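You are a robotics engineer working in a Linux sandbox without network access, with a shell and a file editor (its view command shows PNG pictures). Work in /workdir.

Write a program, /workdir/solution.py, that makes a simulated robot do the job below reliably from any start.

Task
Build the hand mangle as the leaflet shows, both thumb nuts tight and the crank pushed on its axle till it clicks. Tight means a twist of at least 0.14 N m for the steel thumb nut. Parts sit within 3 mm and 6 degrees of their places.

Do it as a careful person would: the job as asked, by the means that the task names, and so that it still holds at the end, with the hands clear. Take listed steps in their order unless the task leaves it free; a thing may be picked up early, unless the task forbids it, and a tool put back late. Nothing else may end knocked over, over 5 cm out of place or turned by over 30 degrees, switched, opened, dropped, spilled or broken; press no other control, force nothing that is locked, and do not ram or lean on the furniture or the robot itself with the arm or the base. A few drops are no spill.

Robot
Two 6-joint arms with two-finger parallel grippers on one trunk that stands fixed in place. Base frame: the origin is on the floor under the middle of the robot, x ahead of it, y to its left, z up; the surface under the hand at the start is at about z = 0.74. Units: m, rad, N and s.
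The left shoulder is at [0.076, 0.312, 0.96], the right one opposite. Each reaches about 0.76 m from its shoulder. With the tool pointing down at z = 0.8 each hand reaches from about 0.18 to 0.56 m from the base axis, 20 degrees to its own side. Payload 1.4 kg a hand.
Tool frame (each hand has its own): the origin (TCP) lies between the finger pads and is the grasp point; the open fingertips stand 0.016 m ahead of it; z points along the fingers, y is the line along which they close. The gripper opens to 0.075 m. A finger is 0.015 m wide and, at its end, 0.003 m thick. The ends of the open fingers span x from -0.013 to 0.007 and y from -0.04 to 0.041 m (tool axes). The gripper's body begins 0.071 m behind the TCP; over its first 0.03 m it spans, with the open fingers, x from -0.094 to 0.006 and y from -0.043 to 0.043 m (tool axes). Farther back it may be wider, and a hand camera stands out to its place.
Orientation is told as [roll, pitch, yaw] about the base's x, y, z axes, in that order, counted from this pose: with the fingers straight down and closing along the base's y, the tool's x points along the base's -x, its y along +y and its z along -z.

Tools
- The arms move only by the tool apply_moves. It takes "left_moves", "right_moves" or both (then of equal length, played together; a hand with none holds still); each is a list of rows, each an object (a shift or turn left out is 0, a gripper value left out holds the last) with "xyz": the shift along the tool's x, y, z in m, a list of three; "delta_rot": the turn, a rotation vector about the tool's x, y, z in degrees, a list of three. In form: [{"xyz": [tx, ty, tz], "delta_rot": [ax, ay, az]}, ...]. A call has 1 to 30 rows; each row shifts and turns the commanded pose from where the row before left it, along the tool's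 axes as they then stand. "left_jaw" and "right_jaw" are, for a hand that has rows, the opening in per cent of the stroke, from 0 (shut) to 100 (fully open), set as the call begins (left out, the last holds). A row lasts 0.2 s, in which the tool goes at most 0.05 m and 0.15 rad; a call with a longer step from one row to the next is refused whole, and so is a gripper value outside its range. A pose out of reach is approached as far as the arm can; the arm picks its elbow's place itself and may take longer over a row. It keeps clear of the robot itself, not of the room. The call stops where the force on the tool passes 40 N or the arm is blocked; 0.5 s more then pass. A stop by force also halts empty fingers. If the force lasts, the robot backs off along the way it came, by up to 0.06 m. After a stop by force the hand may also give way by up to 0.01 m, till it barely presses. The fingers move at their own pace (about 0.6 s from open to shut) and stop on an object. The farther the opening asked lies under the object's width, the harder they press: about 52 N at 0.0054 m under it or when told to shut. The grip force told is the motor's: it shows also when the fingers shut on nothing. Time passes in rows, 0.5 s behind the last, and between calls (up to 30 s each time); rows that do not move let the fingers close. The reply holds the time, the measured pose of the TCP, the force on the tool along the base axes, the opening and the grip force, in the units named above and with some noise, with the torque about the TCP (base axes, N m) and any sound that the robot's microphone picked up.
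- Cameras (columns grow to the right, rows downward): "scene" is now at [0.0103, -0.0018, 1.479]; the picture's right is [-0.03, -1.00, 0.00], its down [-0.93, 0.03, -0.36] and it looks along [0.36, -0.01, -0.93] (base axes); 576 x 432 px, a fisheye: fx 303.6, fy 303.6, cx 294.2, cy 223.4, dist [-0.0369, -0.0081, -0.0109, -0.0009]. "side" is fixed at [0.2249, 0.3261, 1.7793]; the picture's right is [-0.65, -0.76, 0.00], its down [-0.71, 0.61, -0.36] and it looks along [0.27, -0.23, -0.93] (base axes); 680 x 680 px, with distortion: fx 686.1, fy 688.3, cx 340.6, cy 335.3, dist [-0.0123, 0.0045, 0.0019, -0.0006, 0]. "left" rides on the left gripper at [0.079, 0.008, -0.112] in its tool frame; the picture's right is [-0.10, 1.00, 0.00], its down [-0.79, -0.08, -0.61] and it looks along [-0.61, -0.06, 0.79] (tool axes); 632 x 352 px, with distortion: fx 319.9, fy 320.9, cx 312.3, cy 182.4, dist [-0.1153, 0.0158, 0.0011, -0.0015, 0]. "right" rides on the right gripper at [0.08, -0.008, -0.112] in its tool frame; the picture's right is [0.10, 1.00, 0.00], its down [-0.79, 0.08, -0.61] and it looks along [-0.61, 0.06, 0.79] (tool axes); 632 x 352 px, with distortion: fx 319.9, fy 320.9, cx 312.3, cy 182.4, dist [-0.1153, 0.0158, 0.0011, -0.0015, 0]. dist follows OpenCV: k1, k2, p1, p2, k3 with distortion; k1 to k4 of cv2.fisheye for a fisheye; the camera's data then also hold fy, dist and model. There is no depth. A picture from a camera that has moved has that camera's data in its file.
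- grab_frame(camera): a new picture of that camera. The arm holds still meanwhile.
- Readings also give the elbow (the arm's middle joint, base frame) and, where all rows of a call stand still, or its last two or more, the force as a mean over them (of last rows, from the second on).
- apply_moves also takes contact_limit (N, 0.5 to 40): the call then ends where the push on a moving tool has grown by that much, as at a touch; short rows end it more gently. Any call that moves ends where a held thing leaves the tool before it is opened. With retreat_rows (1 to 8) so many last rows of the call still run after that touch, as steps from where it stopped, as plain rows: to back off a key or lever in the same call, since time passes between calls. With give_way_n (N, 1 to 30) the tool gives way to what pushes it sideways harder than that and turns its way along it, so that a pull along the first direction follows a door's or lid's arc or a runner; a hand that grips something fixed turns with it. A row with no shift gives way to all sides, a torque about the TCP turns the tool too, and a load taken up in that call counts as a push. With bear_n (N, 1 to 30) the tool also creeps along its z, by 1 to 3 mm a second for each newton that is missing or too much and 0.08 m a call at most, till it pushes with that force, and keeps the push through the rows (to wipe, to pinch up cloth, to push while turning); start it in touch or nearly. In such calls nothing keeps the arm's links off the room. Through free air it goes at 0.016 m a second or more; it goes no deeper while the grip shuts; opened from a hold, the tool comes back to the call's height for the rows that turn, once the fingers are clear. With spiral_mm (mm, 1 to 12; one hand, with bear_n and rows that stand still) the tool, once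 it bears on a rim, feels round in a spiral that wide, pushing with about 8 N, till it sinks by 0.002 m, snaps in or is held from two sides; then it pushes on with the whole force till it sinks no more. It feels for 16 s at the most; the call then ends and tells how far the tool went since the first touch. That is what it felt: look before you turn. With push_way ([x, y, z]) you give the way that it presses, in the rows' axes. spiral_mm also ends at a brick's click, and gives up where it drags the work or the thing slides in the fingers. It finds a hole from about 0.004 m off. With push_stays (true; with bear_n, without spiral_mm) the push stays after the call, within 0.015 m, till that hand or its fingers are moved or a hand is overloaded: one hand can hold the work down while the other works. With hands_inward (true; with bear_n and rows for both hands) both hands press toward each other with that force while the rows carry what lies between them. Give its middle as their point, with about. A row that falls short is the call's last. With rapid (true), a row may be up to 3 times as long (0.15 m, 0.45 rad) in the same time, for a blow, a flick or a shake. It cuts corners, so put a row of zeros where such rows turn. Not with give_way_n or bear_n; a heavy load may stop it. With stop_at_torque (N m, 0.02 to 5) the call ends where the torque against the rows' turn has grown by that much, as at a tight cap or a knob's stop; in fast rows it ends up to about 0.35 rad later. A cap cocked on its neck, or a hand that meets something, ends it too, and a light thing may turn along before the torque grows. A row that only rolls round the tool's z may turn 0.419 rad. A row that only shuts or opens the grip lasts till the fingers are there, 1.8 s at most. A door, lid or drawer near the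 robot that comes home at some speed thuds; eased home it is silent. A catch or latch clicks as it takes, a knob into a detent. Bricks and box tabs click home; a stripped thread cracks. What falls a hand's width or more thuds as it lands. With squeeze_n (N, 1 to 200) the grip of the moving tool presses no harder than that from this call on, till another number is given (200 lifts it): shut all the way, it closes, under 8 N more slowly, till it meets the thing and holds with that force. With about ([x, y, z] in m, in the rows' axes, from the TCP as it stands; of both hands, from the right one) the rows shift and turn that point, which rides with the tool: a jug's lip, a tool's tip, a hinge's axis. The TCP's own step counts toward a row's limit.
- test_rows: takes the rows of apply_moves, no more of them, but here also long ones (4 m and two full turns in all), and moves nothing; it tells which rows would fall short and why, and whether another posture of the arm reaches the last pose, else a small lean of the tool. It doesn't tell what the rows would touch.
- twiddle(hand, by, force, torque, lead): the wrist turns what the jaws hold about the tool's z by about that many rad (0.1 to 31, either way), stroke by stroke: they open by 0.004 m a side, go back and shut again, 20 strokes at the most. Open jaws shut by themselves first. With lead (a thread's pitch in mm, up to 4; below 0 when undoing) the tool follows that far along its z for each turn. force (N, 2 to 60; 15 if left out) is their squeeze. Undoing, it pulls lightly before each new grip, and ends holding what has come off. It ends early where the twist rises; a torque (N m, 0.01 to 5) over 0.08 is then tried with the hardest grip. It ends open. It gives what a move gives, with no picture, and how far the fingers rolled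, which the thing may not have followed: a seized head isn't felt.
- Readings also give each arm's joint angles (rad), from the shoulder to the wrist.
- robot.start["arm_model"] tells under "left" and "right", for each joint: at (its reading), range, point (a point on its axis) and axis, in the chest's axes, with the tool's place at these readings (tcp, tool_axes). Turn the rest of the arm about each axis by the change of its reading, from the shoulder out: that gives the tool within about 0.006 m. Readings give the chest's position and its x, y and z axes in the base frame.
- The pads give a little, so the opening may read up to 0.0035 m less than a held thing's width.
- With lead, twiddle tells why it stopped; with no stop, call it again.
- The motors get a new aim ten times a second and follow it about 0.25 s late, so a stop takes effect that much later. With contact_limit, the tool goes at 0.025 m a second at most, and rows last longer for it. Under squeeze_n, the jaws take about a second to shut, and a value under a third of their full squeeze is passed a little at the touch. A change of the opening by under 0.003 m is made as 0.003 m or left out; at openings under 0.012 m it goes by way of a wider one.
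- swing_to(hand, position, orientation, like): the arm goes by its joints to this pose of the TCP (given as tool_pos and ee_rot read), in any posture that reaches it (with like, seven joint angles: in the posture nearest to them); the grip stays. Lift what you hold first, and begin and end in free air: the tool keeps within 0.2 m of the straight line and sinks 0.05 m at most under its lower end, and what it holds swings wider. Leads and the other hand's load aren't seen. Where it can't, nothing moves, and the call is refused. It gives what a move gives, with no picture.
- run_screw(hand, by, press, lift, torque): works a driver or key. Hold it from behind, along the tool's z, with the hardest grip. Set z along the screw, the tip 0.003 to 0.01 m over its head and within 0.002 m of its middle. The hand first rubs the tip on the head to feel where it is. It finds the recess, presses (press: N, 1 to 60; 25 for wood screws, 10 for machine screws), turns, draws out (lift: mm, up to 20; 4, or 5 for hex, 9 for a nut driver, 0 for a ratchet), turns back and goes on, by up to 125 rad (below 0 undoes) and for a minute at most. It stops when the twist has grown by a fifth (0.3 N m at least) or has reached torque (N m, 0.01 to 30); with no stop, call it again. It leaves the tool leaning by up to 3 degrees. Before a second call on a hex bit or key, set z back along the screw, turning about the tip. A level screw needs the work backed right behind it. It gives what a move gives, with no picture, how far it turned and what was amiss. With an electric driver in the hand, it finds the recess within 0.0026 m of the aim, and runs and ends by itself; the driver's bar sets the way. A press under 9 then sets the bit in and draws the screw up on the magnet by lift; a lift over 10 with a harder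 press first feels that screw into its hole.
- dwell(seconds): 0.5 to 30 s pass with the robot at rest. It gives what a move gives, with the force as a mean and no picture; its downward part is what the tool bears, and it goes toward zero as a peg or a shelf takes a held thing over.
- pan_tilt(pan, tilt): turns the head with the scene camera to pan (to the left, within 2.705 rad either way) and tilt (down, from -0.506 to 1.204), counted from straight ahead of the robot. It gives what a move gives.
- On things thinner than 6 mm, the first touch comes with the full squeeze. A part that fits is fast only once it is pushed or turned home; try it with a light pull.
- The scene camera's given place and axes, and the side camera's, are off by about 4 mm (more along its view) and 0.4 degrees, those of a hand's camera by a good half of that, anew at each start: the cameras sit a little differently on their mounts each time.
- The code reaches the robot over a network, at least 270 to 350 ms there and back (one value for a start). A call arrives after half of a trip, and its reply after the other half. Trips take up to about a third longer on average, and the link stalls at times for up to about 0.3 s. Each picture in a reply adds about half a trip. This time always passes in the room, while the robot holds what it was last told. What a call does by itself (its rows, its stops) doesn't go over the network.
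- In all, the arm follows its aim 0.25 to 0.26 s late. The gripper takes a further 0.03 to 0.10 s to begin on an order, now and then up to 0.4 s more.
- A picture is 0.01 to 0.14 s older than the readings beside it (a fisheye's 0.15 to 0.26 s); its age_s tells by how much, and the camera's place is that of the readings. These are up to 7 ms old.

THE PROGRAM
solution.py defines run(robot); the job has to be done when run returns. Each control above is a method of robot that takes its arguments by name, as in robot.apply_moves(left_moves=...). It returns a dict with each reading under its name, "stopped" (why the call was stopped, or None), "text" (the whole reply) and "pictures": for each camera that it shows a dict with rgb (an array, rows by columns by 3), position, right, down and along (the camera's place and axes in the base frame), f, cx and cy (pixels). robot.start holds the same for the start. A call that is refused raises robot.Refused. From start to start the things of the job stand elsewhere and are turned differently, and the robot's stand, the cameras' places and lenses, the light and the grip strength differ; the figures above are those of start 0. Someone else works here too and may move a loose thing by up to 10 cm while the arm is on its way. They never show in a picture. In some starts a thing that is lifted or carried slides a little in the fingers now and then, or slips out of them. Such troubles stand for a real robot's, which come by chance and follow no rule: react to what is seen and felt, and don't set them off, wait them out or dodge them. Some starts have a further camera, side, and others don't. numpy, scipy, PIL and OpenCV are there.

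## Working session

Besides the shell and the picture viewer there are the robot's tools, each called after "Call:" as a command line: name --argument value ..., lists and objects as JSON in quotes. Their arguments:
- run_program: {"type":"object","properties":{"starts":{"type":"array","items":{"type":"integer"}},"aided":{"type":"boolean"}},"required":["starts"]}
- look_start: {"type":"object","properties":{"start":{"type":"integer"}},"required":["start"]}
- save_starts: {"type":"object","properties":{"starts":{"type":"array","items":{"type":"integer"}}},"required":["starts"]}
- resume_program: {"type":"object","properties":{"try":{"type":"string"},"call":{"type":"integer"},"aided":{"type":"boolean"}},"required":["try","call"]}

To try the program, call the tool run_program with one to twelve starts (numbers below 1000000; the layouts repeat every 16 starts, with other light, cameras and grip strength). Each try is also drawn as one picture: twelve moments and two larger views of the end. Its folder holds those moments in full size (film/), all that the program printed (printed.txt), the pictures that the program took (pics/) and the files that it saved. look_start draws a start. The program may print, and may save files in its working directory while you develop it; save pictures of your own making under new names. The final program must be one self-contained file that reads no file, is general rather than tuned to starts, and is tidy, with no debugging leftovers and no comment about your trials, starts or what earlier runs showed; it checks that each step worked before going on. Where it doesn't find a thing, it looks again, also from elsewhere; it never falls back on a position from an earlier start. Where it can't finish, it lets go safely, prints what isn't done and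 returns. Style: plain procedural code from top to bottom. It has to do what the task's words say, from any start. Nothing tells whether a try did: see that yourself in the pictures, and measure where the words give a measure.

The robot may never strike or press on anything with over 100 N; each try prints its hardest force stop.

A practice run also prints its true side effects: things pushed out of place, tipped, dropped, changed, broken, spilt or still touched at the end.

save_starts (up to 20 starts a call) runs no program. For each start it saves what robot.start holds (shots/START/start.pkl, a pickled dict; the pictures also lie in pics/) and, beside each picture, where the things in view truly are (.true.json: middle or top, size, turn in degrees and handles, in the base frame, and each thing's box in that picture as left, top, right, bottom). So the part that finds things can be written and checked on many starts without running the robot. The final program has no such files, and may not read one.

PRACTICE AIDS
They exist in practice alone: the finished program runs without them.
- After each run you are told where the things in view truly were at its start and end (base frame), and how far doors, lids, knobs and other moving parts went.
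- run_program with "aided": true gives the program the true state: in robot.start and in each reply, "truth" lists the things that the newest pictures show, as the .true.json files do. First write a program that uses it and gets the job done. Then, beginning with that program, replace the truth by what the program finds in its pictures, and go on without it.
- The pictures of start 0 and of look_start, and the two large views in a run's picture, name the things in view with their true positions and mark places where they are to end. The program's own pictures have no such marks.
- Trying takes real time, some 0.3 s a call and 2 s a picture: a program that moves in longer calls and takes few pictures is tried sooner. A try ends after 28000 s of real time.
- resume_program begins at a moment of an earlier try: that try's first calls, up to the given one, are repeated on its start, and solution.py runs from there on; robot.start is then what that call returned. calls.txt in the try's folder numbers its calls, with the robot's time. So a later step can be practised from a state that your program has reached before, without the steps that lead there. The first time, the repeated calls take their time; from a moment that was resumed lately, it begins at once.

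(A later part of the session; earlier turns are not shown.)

```bash
cd /workdir && cat src/f_planning.py src/g_start.py
```

```text
# ---------------------------------------------------------------- where the parts go, and how to hold them

def pair(kind, z, x=0, flip=0):
    return [(kind, at(x, STUD_Y, z)), (kind, at(-x, -STUD_Y, z) @ turn(EZ, flip))]


# The leaflet's steps, in their order.
SEATS = [('pan', at(z=BASE_TOP)), *pair('frame', BASE_TOP, flip=np.pi), *pair('lower_bearing', 44),
         ('lower_roller', at(z=64.5)), ('upper_roller', at(z=98.5)), *pair('upper_bearing', 100.4), *pair('buffer', 119),
         ('bar', at(z=135)), *pair('nut', 149, STUD_X), ('apron', at(SOCKET_X, 0, BASE_TOP)), ('crank', at(0, -117, 98.5))]
# How far before its seat a part first meets its guides, and how far before it the fingers may let go (mm).
ENTRY = dict(pan=5.5, frame=138, lower_bearing=72, lower_roller=57.5, upper_roller=23.5, upper_bearing=15.6, buffer=9,
             bar=25, nut=11, apron=14, crank=21)
LET_GO = dict(lower_bearing=(0, 10, 22, 36), upper_bearing=(0, 4, 7), nut=(6.5,), crank=(5,))
SYMMETRY = dict(dict.fromkeys(('pan', 'lower_bearing', 'upper_bearing', 'bar', 'apron'), turns(EZ, 2)),
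                frame=turns(EZ, 1), crank=turns(EZ, 1), nut=turns(EZ, 24), upper_roller=turns(EY, 36),
                lower_roller=products(turns(EZ, 2), turns(EY, 36)),
                buffer=products(turns(EZ, 24), about(8 * MM * EZ, turns(EX, 2))))
# A pinch: its point, the line that the fingers close along, the width there, and how much less it is liked.
BEARING_PINCHES = ([((x, 0, z), EY, 26, (z - 9) / 30 + abs(x) / 40) for x in (-5, 0, 5) for z in (9, 12, 15, 18)] +
                   [((0, y, z), EX, 26, .2 + (z - 9) / 30) for y in (-10, 10) for z in (9, 12, 15)])
ROLLER_PINCHES = [((0, y, 0), EX, 34, abs(y) / 120) for y in range(-60, 61, 20)]
PINCHES = dict(
    pan=[((0, y, z), EX, 55.6, abs(y) / 70 + z / 100) for y in range(-60, 61, 20) for z in (12, 16)],
    frame=[((0, 0, z), EX, 56, .1) for z in (60, 80)] + [((x, 0, z), EY, 15.6, 0) for x in (-18, 18) for z in (55, 70, 82)],
    lower_bearing=BEARING_PINCHES, upper_bearing=BEARING_PINCHES, lower_roller=ROLLER_PINCHES, upper_roller=ROLLER_PINCHES,
    buffer=[((0, 0, z), EY, 20.2, (z - 8) / 20) for z in (8, 10, 12)] + [((0, 0, 8), EZ, 16, .2)],
    bar=[((0, y, z), EX, 54, abs(y) / 150) for y in range(-60, 61, 20) for z in (7, 10)],
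    nut=[((0, 0, z), EY, 24, abs(z - 11) / 20) for z in (8, 11, 13)] + [((0, 0, 8.5), EZ, 17, .3)],
    apron=[((0, y, 51.6), turn(EY, a * DEG)[:3, 0], 39.6, abs(y) / 200 + abs(a) / 100)
           for y in range(-60, 61, 20) for a in (-28, -20, -12, 0, 12, 20, 28)] + [((0, y, 25), EX, 12, .3) for y in (-42, 42)] +
          [((x, y, 51.6), EZ, 8.2, .6) for x in (-15, 15) for y in range(-66, 67, 33)],
    crank=[((0, -15, z), EY, 6.7, .5) for z in (-25, -35)] + [((0, -10.5, 0), EY, 21, .5)] +
          [((0, y, -60), EZ, 24, .1) for y in (-32, -45)] + [((0, -10, 0), EX, 24, 0), ((0, -15, -35), EX, 23.2, 0)],
    board=[((-125, y, z), EY, 42.6, z / 20) for y in ROLLER_JIGS for z in (8.5, 9.5, 10.5, 11.5)] +
          [((x, APRON_JIG, z), EY, 26.8, z / 20) for x in (-27, -15) for z in (8.5, 10, 11.5)])
PINCH_AT, OPEN_WIDER, RELEASE_WIDER = 10 * MM, 14 * MM, 7 * MM
STUD_BALLS = np.vstack([balls(grid([STUD_X * s], [STUD_Y * s], np.arange(STUD_TOP - 2, 60, -5)) * MM, 4) for s in BOTH])
HANDLE_ROOM = box((-95, 30), (APRON_JIG - 32, APRON_JIG + 32), (0, 60), 'brown')
grasp_lists = {}


def grasps(kind):
    """The tool poses in a shape's frame at which the fingers fit round it, with widths and dislikes."""
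    if kind not in grasp_lists:
        rows = []
        for point, axis, width, dislike in PINCHES[kind]:
            ways = products(bend(EY, axis), turns(EY, 36), turns(EZ, 2))
            G = at(*point) @ ways @ shift(-PINCH_AT * EZ)
            fits = np.min([clearance(G @ shift(-back * EZ), hand_balls(min(width * MM + OPEN_WIDER, .075)),
                                     [(SHAPES[kind], at())], .005) for back in (0, .015)], axis=0) > .002
            fits &= clearance(G, finger_balls(width * MM + .002), [(SHAPES[kind], at())], .005) > -.0005
            rows += [(g, width * MM, dislike) for g in G[fits]]
        grasp_lists[kind] = [np.array(column) for column in zip(*rows)]
    return grasp_lists[kind]


def way_in(kind):
    return EY if kind == 'crank' else -EZ


def seat_poses(kind, seat):
    """The like poses of a part in its seat. The crank is put on hanging down, so that it does not swing."""
    return seat @ (turn(EY, np.arange(-30, 31, 10) * DEG) if kind == 'crank' else SYMMETRY[kind])


def filling(step):
    """The part that is in a step's seat, if any."""
    kind, seat = SEATS[step]
    return next((name for name in built_in() if KINDS[name] == kind and things[name]['seat'][1, 3] * seat[1, 3] > -.002), None)


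def ease(hand, T, openings, posed, later=None):
    """Rates runs of tool poses T[run, step]: 1 for ample reach and room, below 0 where it can't be done.
    With later, the board is thought of as moved by that pose."""
    room = joints(hand, T if later is None else later @ T, False)[1].min(1)
    score = np.minimum(room - .03, 0) - 1
    for step in range(T.shape[1]):
        live = (room > .03) & (score > 0 if step else True)
        for opening in np.unique(openings[live, step]):
            i = np.flatnonzero(live & (openings[:, step] == opening))
            gap = clearance(T[i, step], BODY_BALLS, posed, .01) / .01
            clear = T[i[gap > 0], step]
            fingers = np.minimum(clearance(clear, finger_balls(opening), posed, .004),
                                 clearance(inv(clear) @ own_pose('base'), STUD_BALLS, finger_bodies(opening), .004))
            gap[gap > 0] = np.minimum(gap[gap > 0], fingers / .004)
            score[i] = np.minimum(score[i], gap) if step else np.minimum(gap, (room[i] - .03) / .12)
    return np.where(score > 0, score * luck(hand, T[:, 0]), score)


def pick_ease(hand, T, width, posed, later=None):
    """Rates taking hold at the tool poses T: coming in along the fingers, and lifting."""
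    runs = np.stack([T, T @ at(z=-25), at(z=18) @ T, at(z=38) @ T], 1)
    return ease(hand, runs, np.minimum(width[:, None] + [OPEN_WIDER, OPEN_WIDER, 0, 0], .075), posed, later)


def seat_ease(hand, kind, T, width, posed, later=None):
    """Rates the tool poses T at a part's seat, and tells how far before the seat to let go."""
    scores, drops, way = [], np.array(LET_GO.get(kind, [0])) * MM, way_in(kind)
    for drop in drops:
        end, entry = shift(-way * drop) @ T, shift(-way * (ENTRY[kind] + 14) * MM) @ T
        runs = np.stack([end, end @ at(z=-25), shift(-way * (ENTRY[kind] * MM + drop) / 2) @ T, entry], 1)
        score = ease(hand, runs, width[:, None] + [RELEASE_WIDER, RELEASE_WIDER, 0, 0], posed, later)
        scores.append(np.where(score > 0, score * (1 - drop / .05), score))
    return np.max(scores, axis=0), drops[np.argmax(scores, axis=0)]


def surroundings(but, later=None, built=0):
    """The obstacles but some; with built, as they will be when so many steps are done."""
    back = at() if later is None else inv(later)
    posed = [(ROOM, back @ table()), (TRUNK, back @ stand())] + [(SHAPES['board'], at())] * ('board' not in but)
    done = [kind for kind, seat in SEATS[:built]]
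    posed += [(bulk_of(name), own_pose(name)) for name, thing in things.items() if name not in but and not thing['hand']
              and (thing['seat'] is not None or KINDS[name] not in done or KINDS[name] == KINDS[but[0]])]
    return posed + [(SHAPES[kind], own_pose('base') @ seat) for step, (kind, seat) in enumerate(SEATS[:built]) if not filling(step)]


def pick_table(hand, name, later=None):
    """For each grasp: its rating where the thing lies now, and the best of its like tool poses."""
    G, width, dislike = grasps(KINDS[name])
    T = (own_pose(name) @ SYMMETRY[KINDS[name]])[None] @ G[:, None]
    score = np.full(T.shape[:2], -1.)
    down = T[..., 2, 2] < -.2
    score[down] = pick_ease(hand, T[down], np.broadcast_to(width[:, None], down.shape)[down], surroundings([name], later), later)
    best = (score - .2 * strain(hand, T, later)).argmax(1)
    return score[np.arange(len(G)), best], T[np.arange(len(G)), best]


def strain(hand, T, later=None):
    """How far the wrist is from its middle, and the tool from pointing down."""
    q = joints(hand, T if later is None else later @ T, False)[0]
    return .15 * q[..., 5] ** 2 + .3 * (q[..., 4] - np.pi / 2) ** 2 + 1 + T[..., 2, 2]


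def seat_table(hand, name, step, later=None):
    """For each grasp: its rating at the step's seat, the best of its like tool poses, and the gap to let go at."""
    kind, seat = SEATS[step]
    G, width, dislike = grasps(kind)
    T = seat_poses(kind, own_pose('base') @ seat)[None] @ G[:, None]
    score, drop = np.full(T.shape[:2], -1.), np.zeros(T.shape[:2])
    down = T[..., 2, 2] < dict(nut=-.93, apron=.1).get(kind, -.2)
    if kind == 'nut':  # with the wrist over the stud, the nut can be turned without the arm swinging round it
        down &= T[..., 2, 0] < -.1
    score[down], drop[down] = seat_ease(hand, kind, T[down], np.broadcast_to(width[:, None], down.shape)[down],
                                        surroundings([name], later, step), later)
    best = np.arange(len(G)), (score - .2 * strain(hand, T, later)).argmax(1)
    return score[best], T[best], drop[best]


def together(*scores):
    low = np.min(scores, axis=0)
    return np.where(low > 0, np.sqrt(np.abs(low)) + .3 * np.mean(scores, axis=0), low - 5)


def direct_plan(name, step, later=None):
    """The best way to take a thing from where it lies straight to the step's seat; also the score if it lay ideally."""
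    G, width, dislike = grasps(KINDS[name])
    plans, ideal = [], -9
    for hand in SIDE:
        taking, take = pick_table(hand, name, later)
        setting, goal, drop = seat_table(hand, name, step, later)
        cost = .5 * dislike + .1 * strain(hand, goal, later)
        score = together(taking, setting) - cost - .05 * strain(hand, take, later)
        j, ideal = score.argmax(), max(ideal, (together(np.ones(len(G)), setting) - cost).max())
        plans.append(dict(score=score[j], hand=hand, take=inv(own_pose(name)) @ take[j], width=width[j],
                          goal=goal[j], grasp=G[j], drop=drop[j], lean=0))
    return dict(max(plans, key=lambda plan: plan['score']), ideal=ideal)


def grounded(kind, T):
    return shift(-((T[..., 2, :3] @ SHAPES[kind]['V'].T).min(-1) + T[..., 2, 3])[..., None] * EZ) @ T


def rests(kind):
    """The poses in which a shape stands firmly on a flat top, the usual one first."""
    tipped = dict(crank=[90], apron=[0, 73.9, -73.9], nut=[0, 45]).get(kind, [0])
    T = turn(EY, np.array(tipped + [angle for angle in (0, 90, 180, 270) if angle not in tipped]) * DEG)
    T = grounded(kind, T[:-1] if kind in ('nut', 'buffer') else np.array([*T, *turn(EX, [np.pi / 2, -np.pi / 2])]))
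    P = move(T, SKIN[kind])
    aside = np.where(P[..., 2:] < .0016, (P - P.mean(1, keepdims=True)) @ turns(EZ, 12)[:, :3, 0].T, -1).max(1).min(1)
    return T[(aside > .14 * P[..., 2].mean(1)) | (np.arange(len(T)) == 0)]


def flat_ease(T, width):
    """Rates tool poses by the hand's room over a flat top at height 0."""
    def room(B):
        return (T[..., 2, :3] @ B[:, :3].T + T[..., 2, 3:] - B[:, 3]).min(-1)
    fingers = room(balls([finger['V'] for finger in FINGERS.values()], 0)) - np.abs(T[..., 2, 1]) * (width + OPEN_WIDER) / 2
    return np.minimum(np.minimum(room(BODY_BALLS) / .01, fingers / .004), 1)


def reach_ease(hand, T, later=None):
    room = joints(hand, T if later is None else later @ T, False)[1]
    return np.minimum((room - .06) / .15, 1)


def free_places(name, rest):
    """Poses on the board in which a thing would lie well clear of the others."""
    kind = KINDS[name]
    centred = shift(-move(rest, SHAPES[kind]['mid']) * [1, 1, 0])
    T = products(shift(grid(np.arange(-200, 61, 32), np.arange(-330, 320, 32), [0]) * MM), turns(EZ, 12), centred)
    points = move(rest, skin(bulk_of(name)['pieces'], max(8, SHAPES[kind]['radius'] / MM / 4)))
    P = move(T, points) / MM
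    T = T[((P[..., 0] > BOARD_X[0] + 20) & (P[..., 0] < BOARD_X[1] - 5) & (P[..., 1] > BOARD_Y[0] + 8) & (P[..., 1] < BOARD_Y[1] - 8)).all(1)]
    jigs = dict(SHAPES['board'], pieces=SHAPES['board']['pieces'][1:] + [HANDLE_ROOM])
    gap = np.minimum(clearance(T, balls(points, 0), [(jigs, at())], .02) * 2, clearance(T, balls(points, 0), surroundings([name])[3:], .04))
    return T[gap > .012], gap[gap > .012] / .04


def staging_plan(name, step, later=None):
    """The best way to lay a thing down anew so that it can go to its seat from there, or be set upright."""
    kind = KINDS[name]
    G, width, dislike = grasps(kind)
    tilts = np.array([0, -10, 10, -20, 20] if SHAPES[kind]['radius'] < .03 else [0]) * DEG
    R = rests(kind)
    # put_down[rest, tilt, grasp]: the tool's pose as the thing, tilted about the line of the pinch, touches the top
    put_down = grounded(kind, R[:, None, None] @ G @ turn(EY, tilts)[:, None] @ inv(G)) @ G
    putting = np.minimum(flat_ease(put_down, width), np.where(np.abs(put_down[..., 2, 1]) < .6, 1 - np.abs(tilts)[:, None] * 1.8, -1))
    lying = flat_ease(R[:, None] @ G, width)
    taking, take = zip(*(pick_table(hand, name) for hand in SIDE))
    setting = np.array([seat_table(hand, name, step, later)[0] for hand in SIDE])
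    # onwards[rest, hand, grasp]: how well it goes on from there, to the seat or else to a further rest
    onwards = together(*np.broadcast_arrays(lying[:, None], setting)) - .7 * (np.arange(len(R)) > 0)[:, None, None]
    links = together(*np.broadcast_arrays(lying[:, None], putting.max(1)))
    for _ in range(2):
        onwards[1:] = np.maximum(onwards, (links + onwards.max((1, 2))[:, None] - 3).max(1)[:, None])[1:]
    hands, plans = list(SIDE), []
    for r, (rest, onward) in enumerate(zip(R, onwards)):
        now = together(*np.broadcast_arrays(np.array(taking), putting[r].max(0))) - .5 * dislike
        if now.max() < -4 or onward.max() < -4:
            continue
        places, roomy = free_places(name, rest)
        if not len(places):
            continue
        ranked, then = [], None if r else later
        for liking, poses, moved in ((now, put_down[r, putting[r].argmax(0), np.arange(len(G))], None), (onward - .5 * dislike, rest @ G, then)):
            options = [(h, j) for h in range(2) for j in peaks(liking[h], np.c_[G[:, :3, 1:3].reshape(-1, 6), G[:, :3, 3] * 10], .2, 7) if liking[h, j] > -4]
            T = np.array([places @ poses[j] for h, j in options])
            score = np.array([liking[h, j] + 1.5 * reach_ease(hands[h], t, moved) - .1 * strain(hands[h], t, moved) for (h, j), t in zip(options, T)])
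            ranked.append((np.array(options)[score.argmax(0)], T[score.argmax(0), np.arange(len(places))], score.max(0)))
        (first, goal, a), (second, again, b) = ranked
        far = np.linalg.norm(places[:, :3, 3] - middle(name), axis=1)
        total = a + .7 * b + (1.5 if kind == 'apron' else .7) * roomy - .6 * far - world['staged'].count((name, r)) * (1.5 if r else .5)
        for i in peaks(total, places[:, :2, [0, 3]].reshape(-1, 4) * [.05, 1, .05, 1], .02, 25):
            (h, j), (k, m) = first[i], second[i]
            here = pick_ease(hands[h], at(z=1) @ goal[i][None], width[[j]], surroundings([name]))[0]
            next_time = pick_ease(hands[k], again[i][None], width[[m]], surroundings([name], then), then)[0]
            plans.append(dict(score=total[i] + together(here) + .2 * together(next_time), possible=here > 0, hand=hands[h],
                              take=inv(own_pose(name)) @ take[h][j], width=width[j], goal=goal[i], grasp=G[j],
                              rest=places[i] @ rest, label=(name, r)))
    return max((plan for plan in plans if plan['possible']), key=lambda plan: plan['score'], default=None)


def putting_plan(name):
    """The best place for a held thing as it now lies in the fingers; failing that, where it was taken from."""
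    hand, kind = things[name]['hand'], KINDS[name]
    grasp, origin = inv(own_pose(name)), arms[hand]['origin']
    options = []
    if kind in ('lower_roller', 'upper_roller', 'bar'):
        lying = products(JIG_PLACES[name], turns(EZ, 2), SYMMETRY[kind])
        options.append((lying, np.ones(len(lying))))
    for r, rest in enumerate(rests(kind) if 'roller' not in kind else []):
        places, roomy = free_places(name, rest)
        lying = rest @ SYMMETRY[kind]
        lying = lying[(flat_ease(lying @ grasp, origin['width']) - (lying @ grasp)[:, 2, 2]).argmax()]
        options.append((places @ lying, .7 * roomy + 2 * flat_ease(lying @ grasp, origin['width']) - 2 - (r > 0)))
    lying, liking = (np.concatenate(column) for column in zip(*options))
    T = lying @ grasp
    liking += 1.5 * reach_ease(hand, T) + luck(hand, T) - .3 * strain(hand, T) - np.linalg.norm(T[:, :3, 3] - middle(name), axis=1)
    some = peaks(liking, np.c_[T[:, :3, 3], T[:, :3, 0] * .05], .015, 40)
    score = pick_ease(hand, at(z=1) @ T[some], np.full(len(some), origin['width']), surroundings([name]))
    best = some[(together(score) + liking[some]).argmax()]
    return dict(origin, goal=T[best], grasp=grasp, rest=lying[best]) if score.max() > 0 else origin


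def handle_plan(hand, later, but=()):
    """The best hold on a jig for one hand to move the board by later, with some things thought away."""
    G, width, dislike = grasps('board')
    own = np.flatnonzero((G[:, 1, 3] * SIDE[hand] > 0) & (G[:, 2, 2] < -.2))
    G, width = G[own], width[own]
    runs, openings = np.stack([G, G @ at(z=-25), G], 1), width[:, None] + [OPEN_WIDER, OPEN_WIDER, 0]
    scores = [ease(hand, runs, openings, surroundings([*but, 'board'], moved), moved) for moved in (None, later)]
    # the command has to lead the soft wrist by much, and must still be within the joints' range
    q = joints(hand, np.array([G, later @ G]), False)[0]
    lead = pressing(hand, q, 12 * (unit(move(later, G[0, :3, 3]) - G[0, :3, 3]) + EZ))
    spare = np.minimum(np.minimum(q + lead - Q_LOW, Q_HIGH - q - lead).min((0, 2)), 0)
    j = (together(*scores) - dislike[own] + 3 * spare - np.abs(lead).max((0, 2))).argmax()
    return dict(score=together(*scores)[j], take=G[j], width=width[j])


# ---------------------------------------------------------------- finding the kit

JIG_PLACES = dict(
    frame_1=at(FRAME_JIGS[0], 195) @ turn(EZ, np.pi / 2), frame_2=at(FRAME_JIGS[1], 195) @ turn(EZ, np.pi / 2),
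    lower_roller=at(-65, ROLLER_JIGS[0], 17) @ turn(EZ, -np.pi / 2), upper_roller=at(-65, ROLLER_JIGS[1], 17) @ turn(EZ, -np.pi / 2),
    bar=at(*BAR_JIG, 8))


def find_board(robot):
    """Finds the board with the head camera."""
    for tilt in (1.1, .95, 1.2):
        note(robot.pan_tilt(pan=0, tilt=tilt))
        note(robot.dwell(seconds=.5))
        pic = take_picture(robot, 'scene')
        forget('head', spread(4, 8))
        forget('stand', np.array([60, 80, 4, .1, .1, 100]) * 1e-3)
        put('base', at(), spread(.01, .01))
        for name, T in JIG_PLACES.items():
            put(name, T, spread(1, 15) * ON_FLAT)
        if digest(pic, 20000)['match'] > .35:
            return True
    return False


SURVEY = np.array([(x, y, 0) for x, y in ((-60, 140), (-110, 290), (-245, 310), (-245, 170), (-245, 20), (-70, -130), (-245, -130),
                                          (-245, -270), (-245, -390), (-100, -385), (30, -400), (70, -260))]) * MM


def survey(robot):
    """Looks over the whole board, left hand first."""
    for target in SURVEY:
        view(robot, target, .22 if target[0] < -.1 else .26, ['left' if target[1] > -.05 else 'right'])
    return True


def find(robot, name):
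    """Looks round until a thing is found, beginning where it was last."""
    beside = np.array([[-.1, .43, 0], [-.1, -.47, 0], [.11, -.4, 0], [.09, .2, 0], [.09, -.1, 0]])
    targets = np.vstack([SURVEY, move(table(), beside)])
    if name in world['last']:
        last = move(world['last'][name], shape_of(name)['mid'])
        targets = np.vstack([[last] * 2, targets[np.argsort(np.linalg.norm(targets - last, axis=1))]])
    for count, target in enumerate([*targets, *targets]):
        askew = .6 * (-1) ** (count + count // len(targets))
        vote = discover(name, album)
        if .05 < vote < .7:
            place = middle(name)
            del things[name]
            view(robot, place, .19 + SHAPES[KINDS[name]]['radius'] / 2, askew=askew)
            vote = discover(name, album)
        if vote > (.35 if count < len(targets) else .2):
            return True
        things.pop(name, None)
        view(robot, target, .24, askew=askew)
    return False


def find_all(robot):
    """Finds the things whose place is not known, the large ones first. Tells whether all are found."""
    return all([name in things or find(robot, name) for name in sorted(KINDS, key=lambda name: -shape_of(name)['radius'])])
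```

```bash
cd /workdir && cat src/h_handling.py src/i_pressing.py src/i_screwing.py
```

```text
# ---------------------------------------------------------------- taking hold and letting go

SQUEEZE = dict(buffer=5)
SLIDE = np.array([4, .5, 4, 40, 150, 40]) * 1e-3


def hover(robot, hand, T, width):
    """Brings the open fingers just before the tool pose T, and looks."""
    world['intent'] = hand, T
    q, room = joints(hand, T @ shift(np.outer([.05, .043, .036], -EZ)))
    travel(robot, hand, q[np.minimum(room, .03).argmax()])
    glide(robot, hand, run_up(hand, T @ at(z=-28), T[:3, 2], .012), **jaw(hand, width + OPEN_WIDER))
    look(robot, hand)


def come_to(robot, hand, name, plan):
    """Brings the open fingers round a thing. Tells whether the thing was there as planned."""
    planned, V = own_pose(name), shape_of(name)['V']
    hover(robot, hand, planned @ plan['take'], plan['width'])
    if name not in things or np.linalg.norm(move(own_pose(name), V) - move(planned, V), axis=1).max() > .006:
        return False
    arrive(robot, hand, own_pose(name) @ plan['take'])
    return True


def pick(robot, name, plan):
    """Grips a thing and lifts it. Tells whether it is held."""
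    hand, arm = plan['hand'], arms[plan['hand']]
    if not come_to(robot, hand, name, plan):
        return False
    lying = own_pose(name) @ plan['take'] @ inv(plan['grasp'])
    set_jaws(robot, hand, 0, 10 if KINDS[name] in SQUEEZE else 6, strict=False, squeeze_n=SQUEEZE.get(KINDS[name], 200))
    album.clear()
    if not -.003 - .004 * (KINDS[name] in SQUEEZE) < arm['opening'] - plan['width'] < .002:
        if arm['opening'] < .002:
            world['misses'].append((KINDS[name], middle(name)))
        shun()
        let_go(robot, hand, plan['width'] + OPEN_WIDER)
        del things[name]
        return False
    # the pads centre the thing and square it up; along them it stays where it was
    off = untwist(inv(tool(hand)) @ lying @ plan['grasp']) * [1, 0, 1, 0, 1, 0]
    put(name, twist(off) @ inv(plan['grasp']), np.array([1, .6, 1, 15, 30, 15]) * 1e-3, hand)
    arm.update(grip=arm['opening'], origin=dict(plan, goal=tool(hand), rest=lying))
    withdraw(robot, hand, name, .035)
    return True


def let_go(robot, hand, opening):
    """Opens the fingers without a jerk and draws back along them until they are clear."""
    play(robot, {hand: between([arms[hand]['aim'], relax(hand)], [.5, 1])}, strict=False)
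    set_jaws(robot, hand, opening, strict=False)
    name = held(hand)
    if name:
        put(name, where(name), spread(2, 30))
    T = tool(hand) @ shift(np.outer([*np.arange(.035, .1, .01), .028, .02], -EZ))
    room = np.minimum(clearance(T, hand_balls(opening), obstacles(hand), .012), joints(hand, T)[1])
    straight(robot, hand, T[room.argmax()], .007)
    album.clear()


def check_grip(robot, name, eyes):
    """Looks at a held thing, which may have slid in the fingers. Tells whether it looks as it should."""
    arm = arms[things[name]['hand']]
    if arm['opening'] < .6 * arm['grip']:
        raise Stopped('slipped out')
    unsettle(name, np.array([1.2, .1, 1.2, 3, 20, 3]) * 1e-3)
    match, amount = confirm([look(robot, hand) for hand in eyes], name, SLIDE)
    return match > .25 or amount < 15


def carrying(name, poses, near, axis=None):
    """The tool pose, as like the one given as can be, that brings a held thing to one of the poses.
    The thing may be turned about its axis."""
    options = poses @ inv(own_pose(name))
    best = (options[:, :3, :3] * near[:3, :3]).sum((1, 2)).argmax()
    if axis is None:
        return options[best]
    angle = untwist(near @ inv(options[best]))[3:] @ poses[best, :3, :3] @ axis
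    return poses[best] @ turn(axis, angle) @ inv(own_pose(name))


def lay_down(robot, name, plan):
    """Sets a held thing down at its planned place."""
    hand, kind = plan['hand'], KINDS[name]
    poses = plan['goal'] @ inv(plan['grasp']) @ SYMMETRY[kind]
    world['intent'] = hand, plan['goal']
    travel(robot, hand, joints(hand, at(z=35) @ carrying(name, poses, plan['goal'], AXIS.get(kind)))[0])
    check_grip(robot, name, [hand])
    T = carrying(name, poses, plan['goal'], AXIS.get(kind))
    glide(robot, hand, run_up(hand, at(z=9) @ T, -EZ, .012))
    straight(robot, hand, at(z=-1.5) @ T, .003)
    if miss(hand, T, PINCH_AT * EZ)[2] > .004 + shape_of(name)['radius'] / 10:
        raise Stopped('does not come down')
    off = untwist(where(name) @ inv(T @ own_pose(name)))[5] * EZ
    there = about(middle(name), spin(off)) @ shift((middle(name) - move(T @ own_pose(name), shape_of(name)['mid'])) * [1, 1, 0])
    let_go(robot, hand, plan['width'] + OPEN_WIDER)
    put(name, there @ plan['rest'], spread(2, 2 / shape_of(name)['radius']) * ON_FLAT)
    look(robot, hand)


def restage(robot, name, step, later=None):
    """Lays a thing down anew, better for the step. Tells whether there was a way to."""
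    plan = staging_plan(name, step, later)
    if plan and pick(robot, name, plan):
        lay_down(robot, name, plan)
        world['staged'].append(plan['label'])
    return plan is not None


def free_hands(robot, anywhere):
    """After a stop: draws the hands back, and lays down what one still holds, at need anywhere."""
    note(robot.dwell(seconds=.6))
    album.clear()
    for hand in sorted(SIDE, key=lambda hand: bool(held(hand))):
        arm, name = arms[hand], held(hand)
        if name and arm['opening'] < .6 * arm['grip']:
            world['last'][name] = grounded(KINDS[name], where(name))
            del things[name]
        elif name and anywhere:
            T = shift(np.outer(np.arange(0, .4, .003), -EZ)) @ tool(hand)
            straight(robot, hand, T[np.argmax(clearance(T, laden_balls(hand), obstacles(hand)) < .003)])
            let_go(robot, hand, arm['opening'] + OPEN_WIDER)
        elif name:
            withdraw(robot, hand, name)
            lay_down(robot, name, putting_plan(name))
        elif arm['adrift'] or arm['busy']:
            let_go(robot, hand, arm['opening'] + RELEASE_WIDER)
        arm['busy'] = False


def withdraw(robot, hand, name, least=.01):
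    """Takes a held thing straight out of the guides that it may be in."""
    back = -way_in(KINDS[name]) if middle(name)[2] > .04 else EZ
    lifts = np.arange(least, .17, .01)
    gaps = clearance(shift(np.outer(lifts, back)) @ where(name), balls(SKIN[KINDS[name]], 0), surroundings([name]))
    straight(robot, hand, shift(back * lifts[np.argmax(gaps > .008)]) @ tool(hand), .008)


# ---------------------------------------------------------------- moving the board

def drag_board(robot, goal, tolerance):
    """Moves the board by its jigs until the robot stands at goal on it. Tells whether it got there."""
    for hand, arm in arms.items():
        plan = handle_plan(hand, stand() @ inv(goal))
        if plan['score'] < 0:
            raise Stopped('no room to take hold of the board')
        hover(robot, hand, plan['take'], plan['width'])
        arrive(robot, hand, at(z=-1.5) @ plan['take'])
        arm['busy'] = True
        set_jaws(robot, hand, 0, 4, squeeze_n=200)
        if abs(arm['opening'] - plan['width']) > .0045:
            raise Stopped('no hold on the board')
    grips, pulls = {hand: tool(hand) for hand in SIDE}, dict.fromkeys(SIDE, 5.)
    for _ in range(30):
        if board_error(goal) < tolerance or any(arm['opening'] < .02 for arm in arms.values()):
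            break
        haul(robot, grips, twist(untwist(stand() @ inv(goal)) * min(1, .015 / board_error(goal)) * [1, 1, 0, 0, 0, 1]), pulls)
    play(robot, {hand: between([arms[hand]['aim'], relax(hand)], [.25, .5, .75, 1]) for hand in SIDE}, strict=False)
    follow_board(grips)
    world['failed'].clear()
    for hand, arm in arms.items():
        let_go(robot, hand, arm['opening'] + OPEN_WIDER)
    for hand, arm in arms.items():
        arm['busy'] = False
        look(robot, hand)
    return board_error(goal) < 2 * tolerance


def haul(robot, grips, step, pulls):
    """Moves the gripped board by one step, learning the pull that this takes. Pulling upward too eases the friction."""
    ways = {hand: unit((step @ T - T)[:3, 3]) for hand, T in grips.items()}
    play_together(robot, {hand: pushing(hand, step @ grips[hand], pulls[hand] * ways[hand] + (pulls[hand] + 2) * EZ, PINCH_AT * EZ, .004)
                          for hand in SIDE})
    for hand in SIDE:
        pulls[hand] = np.clip(pulls[hand] - 80 * miss(hand, step @ grips[hand], PINCH_AT * EZ) @ ways[hand], 0, 13)
    follow_board(grips)


def follow_board(grips):
    """Reckons where the board is from the two hands that hold it."""
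    holds, tips = (move(np.array(poses), PINCH_AT * EZ) * [1, 1, 0] for poses in ([*grips.values()], [tool(hand) for hand in SIDE]))
    swing = about(holds.mean(0), bend(unit(holds[1] - holds[0]), unit(tips[1] - tips[0])))
    world['stand'] = inv(shift((tips - holds).mean(0)) @ swing) @ stand()
    world['X'][SLOT['stand']] = 0
    loosen('stand', np.array([1.5, 1.5, 0, 0, 0, 4]) * 1e-3)


def board_error(goal):
    """How far the mangle's base is from where it would be with the robot standing at goal."""
    ends = np.array([[0, .13, 0], [0, -.13, 0]])
    return np.linalg.norm((move(stand() @ inv(goal), ends) - ends)[:, :2], axis=1).max()


# ---------------------------------------------------------------- pressing with the fingertips

TIP = 16 * MM * EZ


def poke_pose(hand, point, way, force):
    """The best tool pose for the shut fingertips to press on a point."""
    a, b, roll = grid(np.arange(-40, 41, 10), np.arange(-40, 41, 10), np.arange(0, 360, 30)).T * DEG
    T = shift(point) @ bend(EZ, way + 1e-6 * EX) @ spin(np.c_[a, b, 0 * a]) @ turn(EZ, roll) @ shift(-TIP)
    score = ease(hand, np.stack([shift(-way * back) @ T for back in (.008, .04)], 1), np.zeros((len(T), 2)), obstacles(hand))
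    q = joints(hand, T, False)[0]
    lead = pressing(hand, q, force * way, TIP)
    score = together(score) - 3 * np.abs(lead).max(1) - .3 * np.hypot(a, b) - .1 * q[:, 5] ** 2 - .3 * (q[:, 4] - np.pi / 2) ** 2
    return T[score.argmax()]


def poke(robot, hand, point, way, force):
    """Brings the shut fingertips just before a point, to press on it. Returns the tool's pose at the touch."""
    T = poke_pose(hand, point, way, force)
    world['intent'] = hand, shift(-way * .008) @ T
    travel(robot, hand, joints(hand, shift(-way * .04) @ T)[0])
    for _ in range(3):
        glide(robot, hand, run_up(hand, shift(-way * .009) @ T, way, .012), **jaw(hand, 0))
        look(robot, hand)
        if np.linalg.norm(np.cross(miss(hand, T, TIP), way)) < .002:
            break
    arms[hand]['busy'] = True
    return T


def back_off(robot, ways):
    """Eases the hands' push and draws them back against their ways."""
    play(robot, {hand: between([arms[hand]['aim'], relax(hand)], [.2, .4, .6, .8, 1]) for hand in ways}, strict=False)
    for hand, way in ways.items():
        straight(robot, hand, shift(-way * .035) @ tool(hand), .007)
        arms[hand]['busy'] = False


def make_room(robot, side):
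    """Pushes the upper roller by its axle away from a side, to leave room there for the flange of a bearing."""
    name, hand, way = 'upper_roller', 'left' if side > 0 else 'right', -side * EY
    end = max(telling_points(name), key=lambda point: point[1] * side)
    point = move(own_pose(name), end)
    wanted = (move(own_pose('base') @ things[name]['seat'], end) - point) @ way + .0025
    T = poke(robot, hand, point, way, 6)
    for force in (0, 2, 4, 6):
        play(robot, {hand: pushing(hand, shift(way * wanted) @ T, force * way, TIP)})
        pushed = miss(hand, T, TIP) @ way
        if pushed > wanted - .001:
            break
    back_off(robot, {hand: way})
    put(name, shift(way * np.clip(pushed, 0, max(wanted - .0025, 0) + .001)) @ own_pose(name), np.array([.5, 2, .5, 5, 5, 5]) * 1e-3, seat=things[name]['seat'])
    jolt(1)


def press_crank(robot):
    """Presses the crank along its axle while the left hand backs the mangle up. Tells whether it clicked."""
    ways = dict(left=-EY, right=EY)
    points = dict(left=move(own_pose('base'), np.array([-18, STUD_Y + 7.8, 82]) * MM), right=move(own_pose('crank'), -21 * MM * EY))
    limits = dict(left=.009, right=(own_pose('base') @ things['crank']['seat'] - own_pose('crank'))[1, 3] + .011)
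    touches = {hand: poke(robot, hand, points[hand], ways[hand], 25) for hand in SIDE}
    for force in (0, *range(2, 36, 3)):
        forces, paths = dict(left=max(force - 10, 0), right=force), {}
        for hand, way in ways.items():
            reached = miss(hand, touches[hand], TIP) @ way
            paths[hand] = pushing(hand, shift(way * max(reached + .002, 0)) @ touches[hand], forces[hand] * way, TIP)
        play_together(robot, paths)
        if world['clicks'] or any(miss(hand, touches[hand], TIP) @ way > limits[hand] for hand, way in ways.items()):
            break
    back_off(robot, ways)
    jolt(1.5)
    unsettle('crank', np.array([1, 4, 1, 20, 100, 20]) * 1e-3)
    if not sits(robot, 'crank', ['right'], np.array([2, 4, 2, 40, 100, 40]) * 1e-3) and not world['clicks']:
        things['crank']['seat'] = None
    return world['clicks'] > 0


# ---------------------------------------------------------------- the thumb nuts

LEAD = 1 * MM / (2 * np.pi)
TIGHT = .22
NOTCH = 2 * np.pi / 48
NUT_GRIP = at(z=13) @ DOWN @ turn(EY, -14 * DEG) @ shift(-PINCH_AT * EZ)  # the wrist stands over the stud


def wind(robot, hand, centre, sense):
    """Turns a held nut about its stud, clockwise for sense 1, as far as the wrist goes, pressing it down lightly."""
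    angles = np.arange(1, 30 if sense > 0 else 16) * NOTCH
    path, room = joints(hand, about(centre, turn(-EZ * sense, angles)) @ tool(hand))
    path = path[np.minimum.accumulate(room + (angles < .2)) > .08]
    play(robot, {hand: ahead_of(hand, path)[0] + pressing(hand, path, -2.5 * EZ)})


def start_thread(robot, step, plan):
    """Turns a nut back to find the thread, and then on."""
    park(robot, OTHER[plan['hand']])
    for sense in (-1, 1):
        wind(robot, plan['hand'], seat_of(step)[:3, 3], sense)
    plan.update(goal=tool(plan['hand']), eyes=[plan['hand']])


def nut_height(name):
    """How far a nut is above its seat."""
    return own_pose(name)[2, 3] - things[name]['seat'][2, 3]


def stroke_poses(hand, name):
    """The tool poses of the longest clockwise stroke that a hand can make on a nut."""
    centre = (own_pose('base') @ things[name]['seat'])[:3, 3] + max(nut_height(name), 0) * EZ
    T = shift(centre) @ turn(-EZ, np.arange(48) * NOTCH) @ NUT_GRIP
    q, room = joints(hand, T)
    order = np.argsort(-SIDE[hand] * q[:, 5])
    runs = np.split(order, np.flatnonzero(np.diff(room[order] > .08)) + 1)
    return T[max(runs, key=lambda run: len(run) * (room[run[0]] > .08))]


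def stroke(robot, hand, name, fine):
    """One stroke on a nut: a long one under a light grip, or a short slow one under a firm grip.
    Tells whether the twist rose to that of a tight nut."""
    arm = arms[hand]
    path = joints(hand, stroke_poses(hand, name))[0]
    now, first = np.abs(path[:, 5] - arm['q'][5]).argmin(), fine * (len(path) // 2)
    glide(robot, hand, between(path, np.linspace(now, first, abs(now - first) + 2)))
    set_jaws(robot, hand, 0, 4, squeeze_n=42 if fine else 16)
    if not .019 < arm['opening'] < .027:
        things[name]['seat'] = None
        raise Stopped('no nut between the fingers')
    path, began = between(path, first + np.linspace(0, 2.6, 29)) if fine else path[1:], arm['q'][5]
    press = pressing(hand, path, -2 * EZ * (nut_height(name) > .005))
    press[-3:] = 0
    try:
        reply = play(robot, {hand: ahead_of(hand, path)[0] + press}, stop_at_torque=TIGHT)
        resisted = reply[hand + '_torque'][2] > TIGHT + .07
        play(robot, {hand: [relax(hand)]})
    except Stopped as stop:
        if any(word in str(stop) for word in ('held back', 'blocked', 'passed its limit')):
            raise
        resisted = True
    sunk = np.clip(abs(arm['q'][5] - began) * LEAD, 0, max(nut_height(name), 0))
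    set_jaws(robot, hand, .024 + OPEN_WIDER)
    regain_aim(robot, hand)
    put(name, shift(-sunk * EZ) @ own_pose(name), np.array([.5, .5, .7, 10, 10, 10]) * 1e-3, seat=things[name]['seat'])
    return resisted


def tighten(robot, name):
    """Runs a nut down and turns it till it is tight. Tells whether it is."""
    hand = 'left' if middle(name)[1] > 0 else 'right'
    T = stroke_poses(hand, name)
    hover(robot, hand, T[len(T) // 2], .024)
    T = stroke_poses(hand, name)
    arms[hand]['busy'] = True
    arrive(robot, hand, T[len(T) // 2])
    fine = nut_height(name) < .0008
    for count in range(30):
        resisted = stroke(robot, hand, name, fine)
        if fine and resisted:
            break
        fine = resisted or not fine and (nut_height(name) < .0006 or count > 14)
        if count % 3 == 2:
            jolt(.5)
            look(robot, hand)
    let_go(robot, hand, .024 + OPEN_WIDER)
    arms[hand]['busy'] = False
    jolt(.7)
    for other in built_in():
        if KINDS[other] in ('bar', 'buffer', 'nut'):
            unsettle(other, np.array([.3, .3, 1.5, 15, 15, 3]) * 1e-3)
    confirm([look(robot, hand)], name, np.array([1, 1, 4, 20, 20, 20]) * 1e-3)
    if fine and resisted and nut_height(name) < .0035:
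        world['tight'].add(name)
    return name in world['tight']
```

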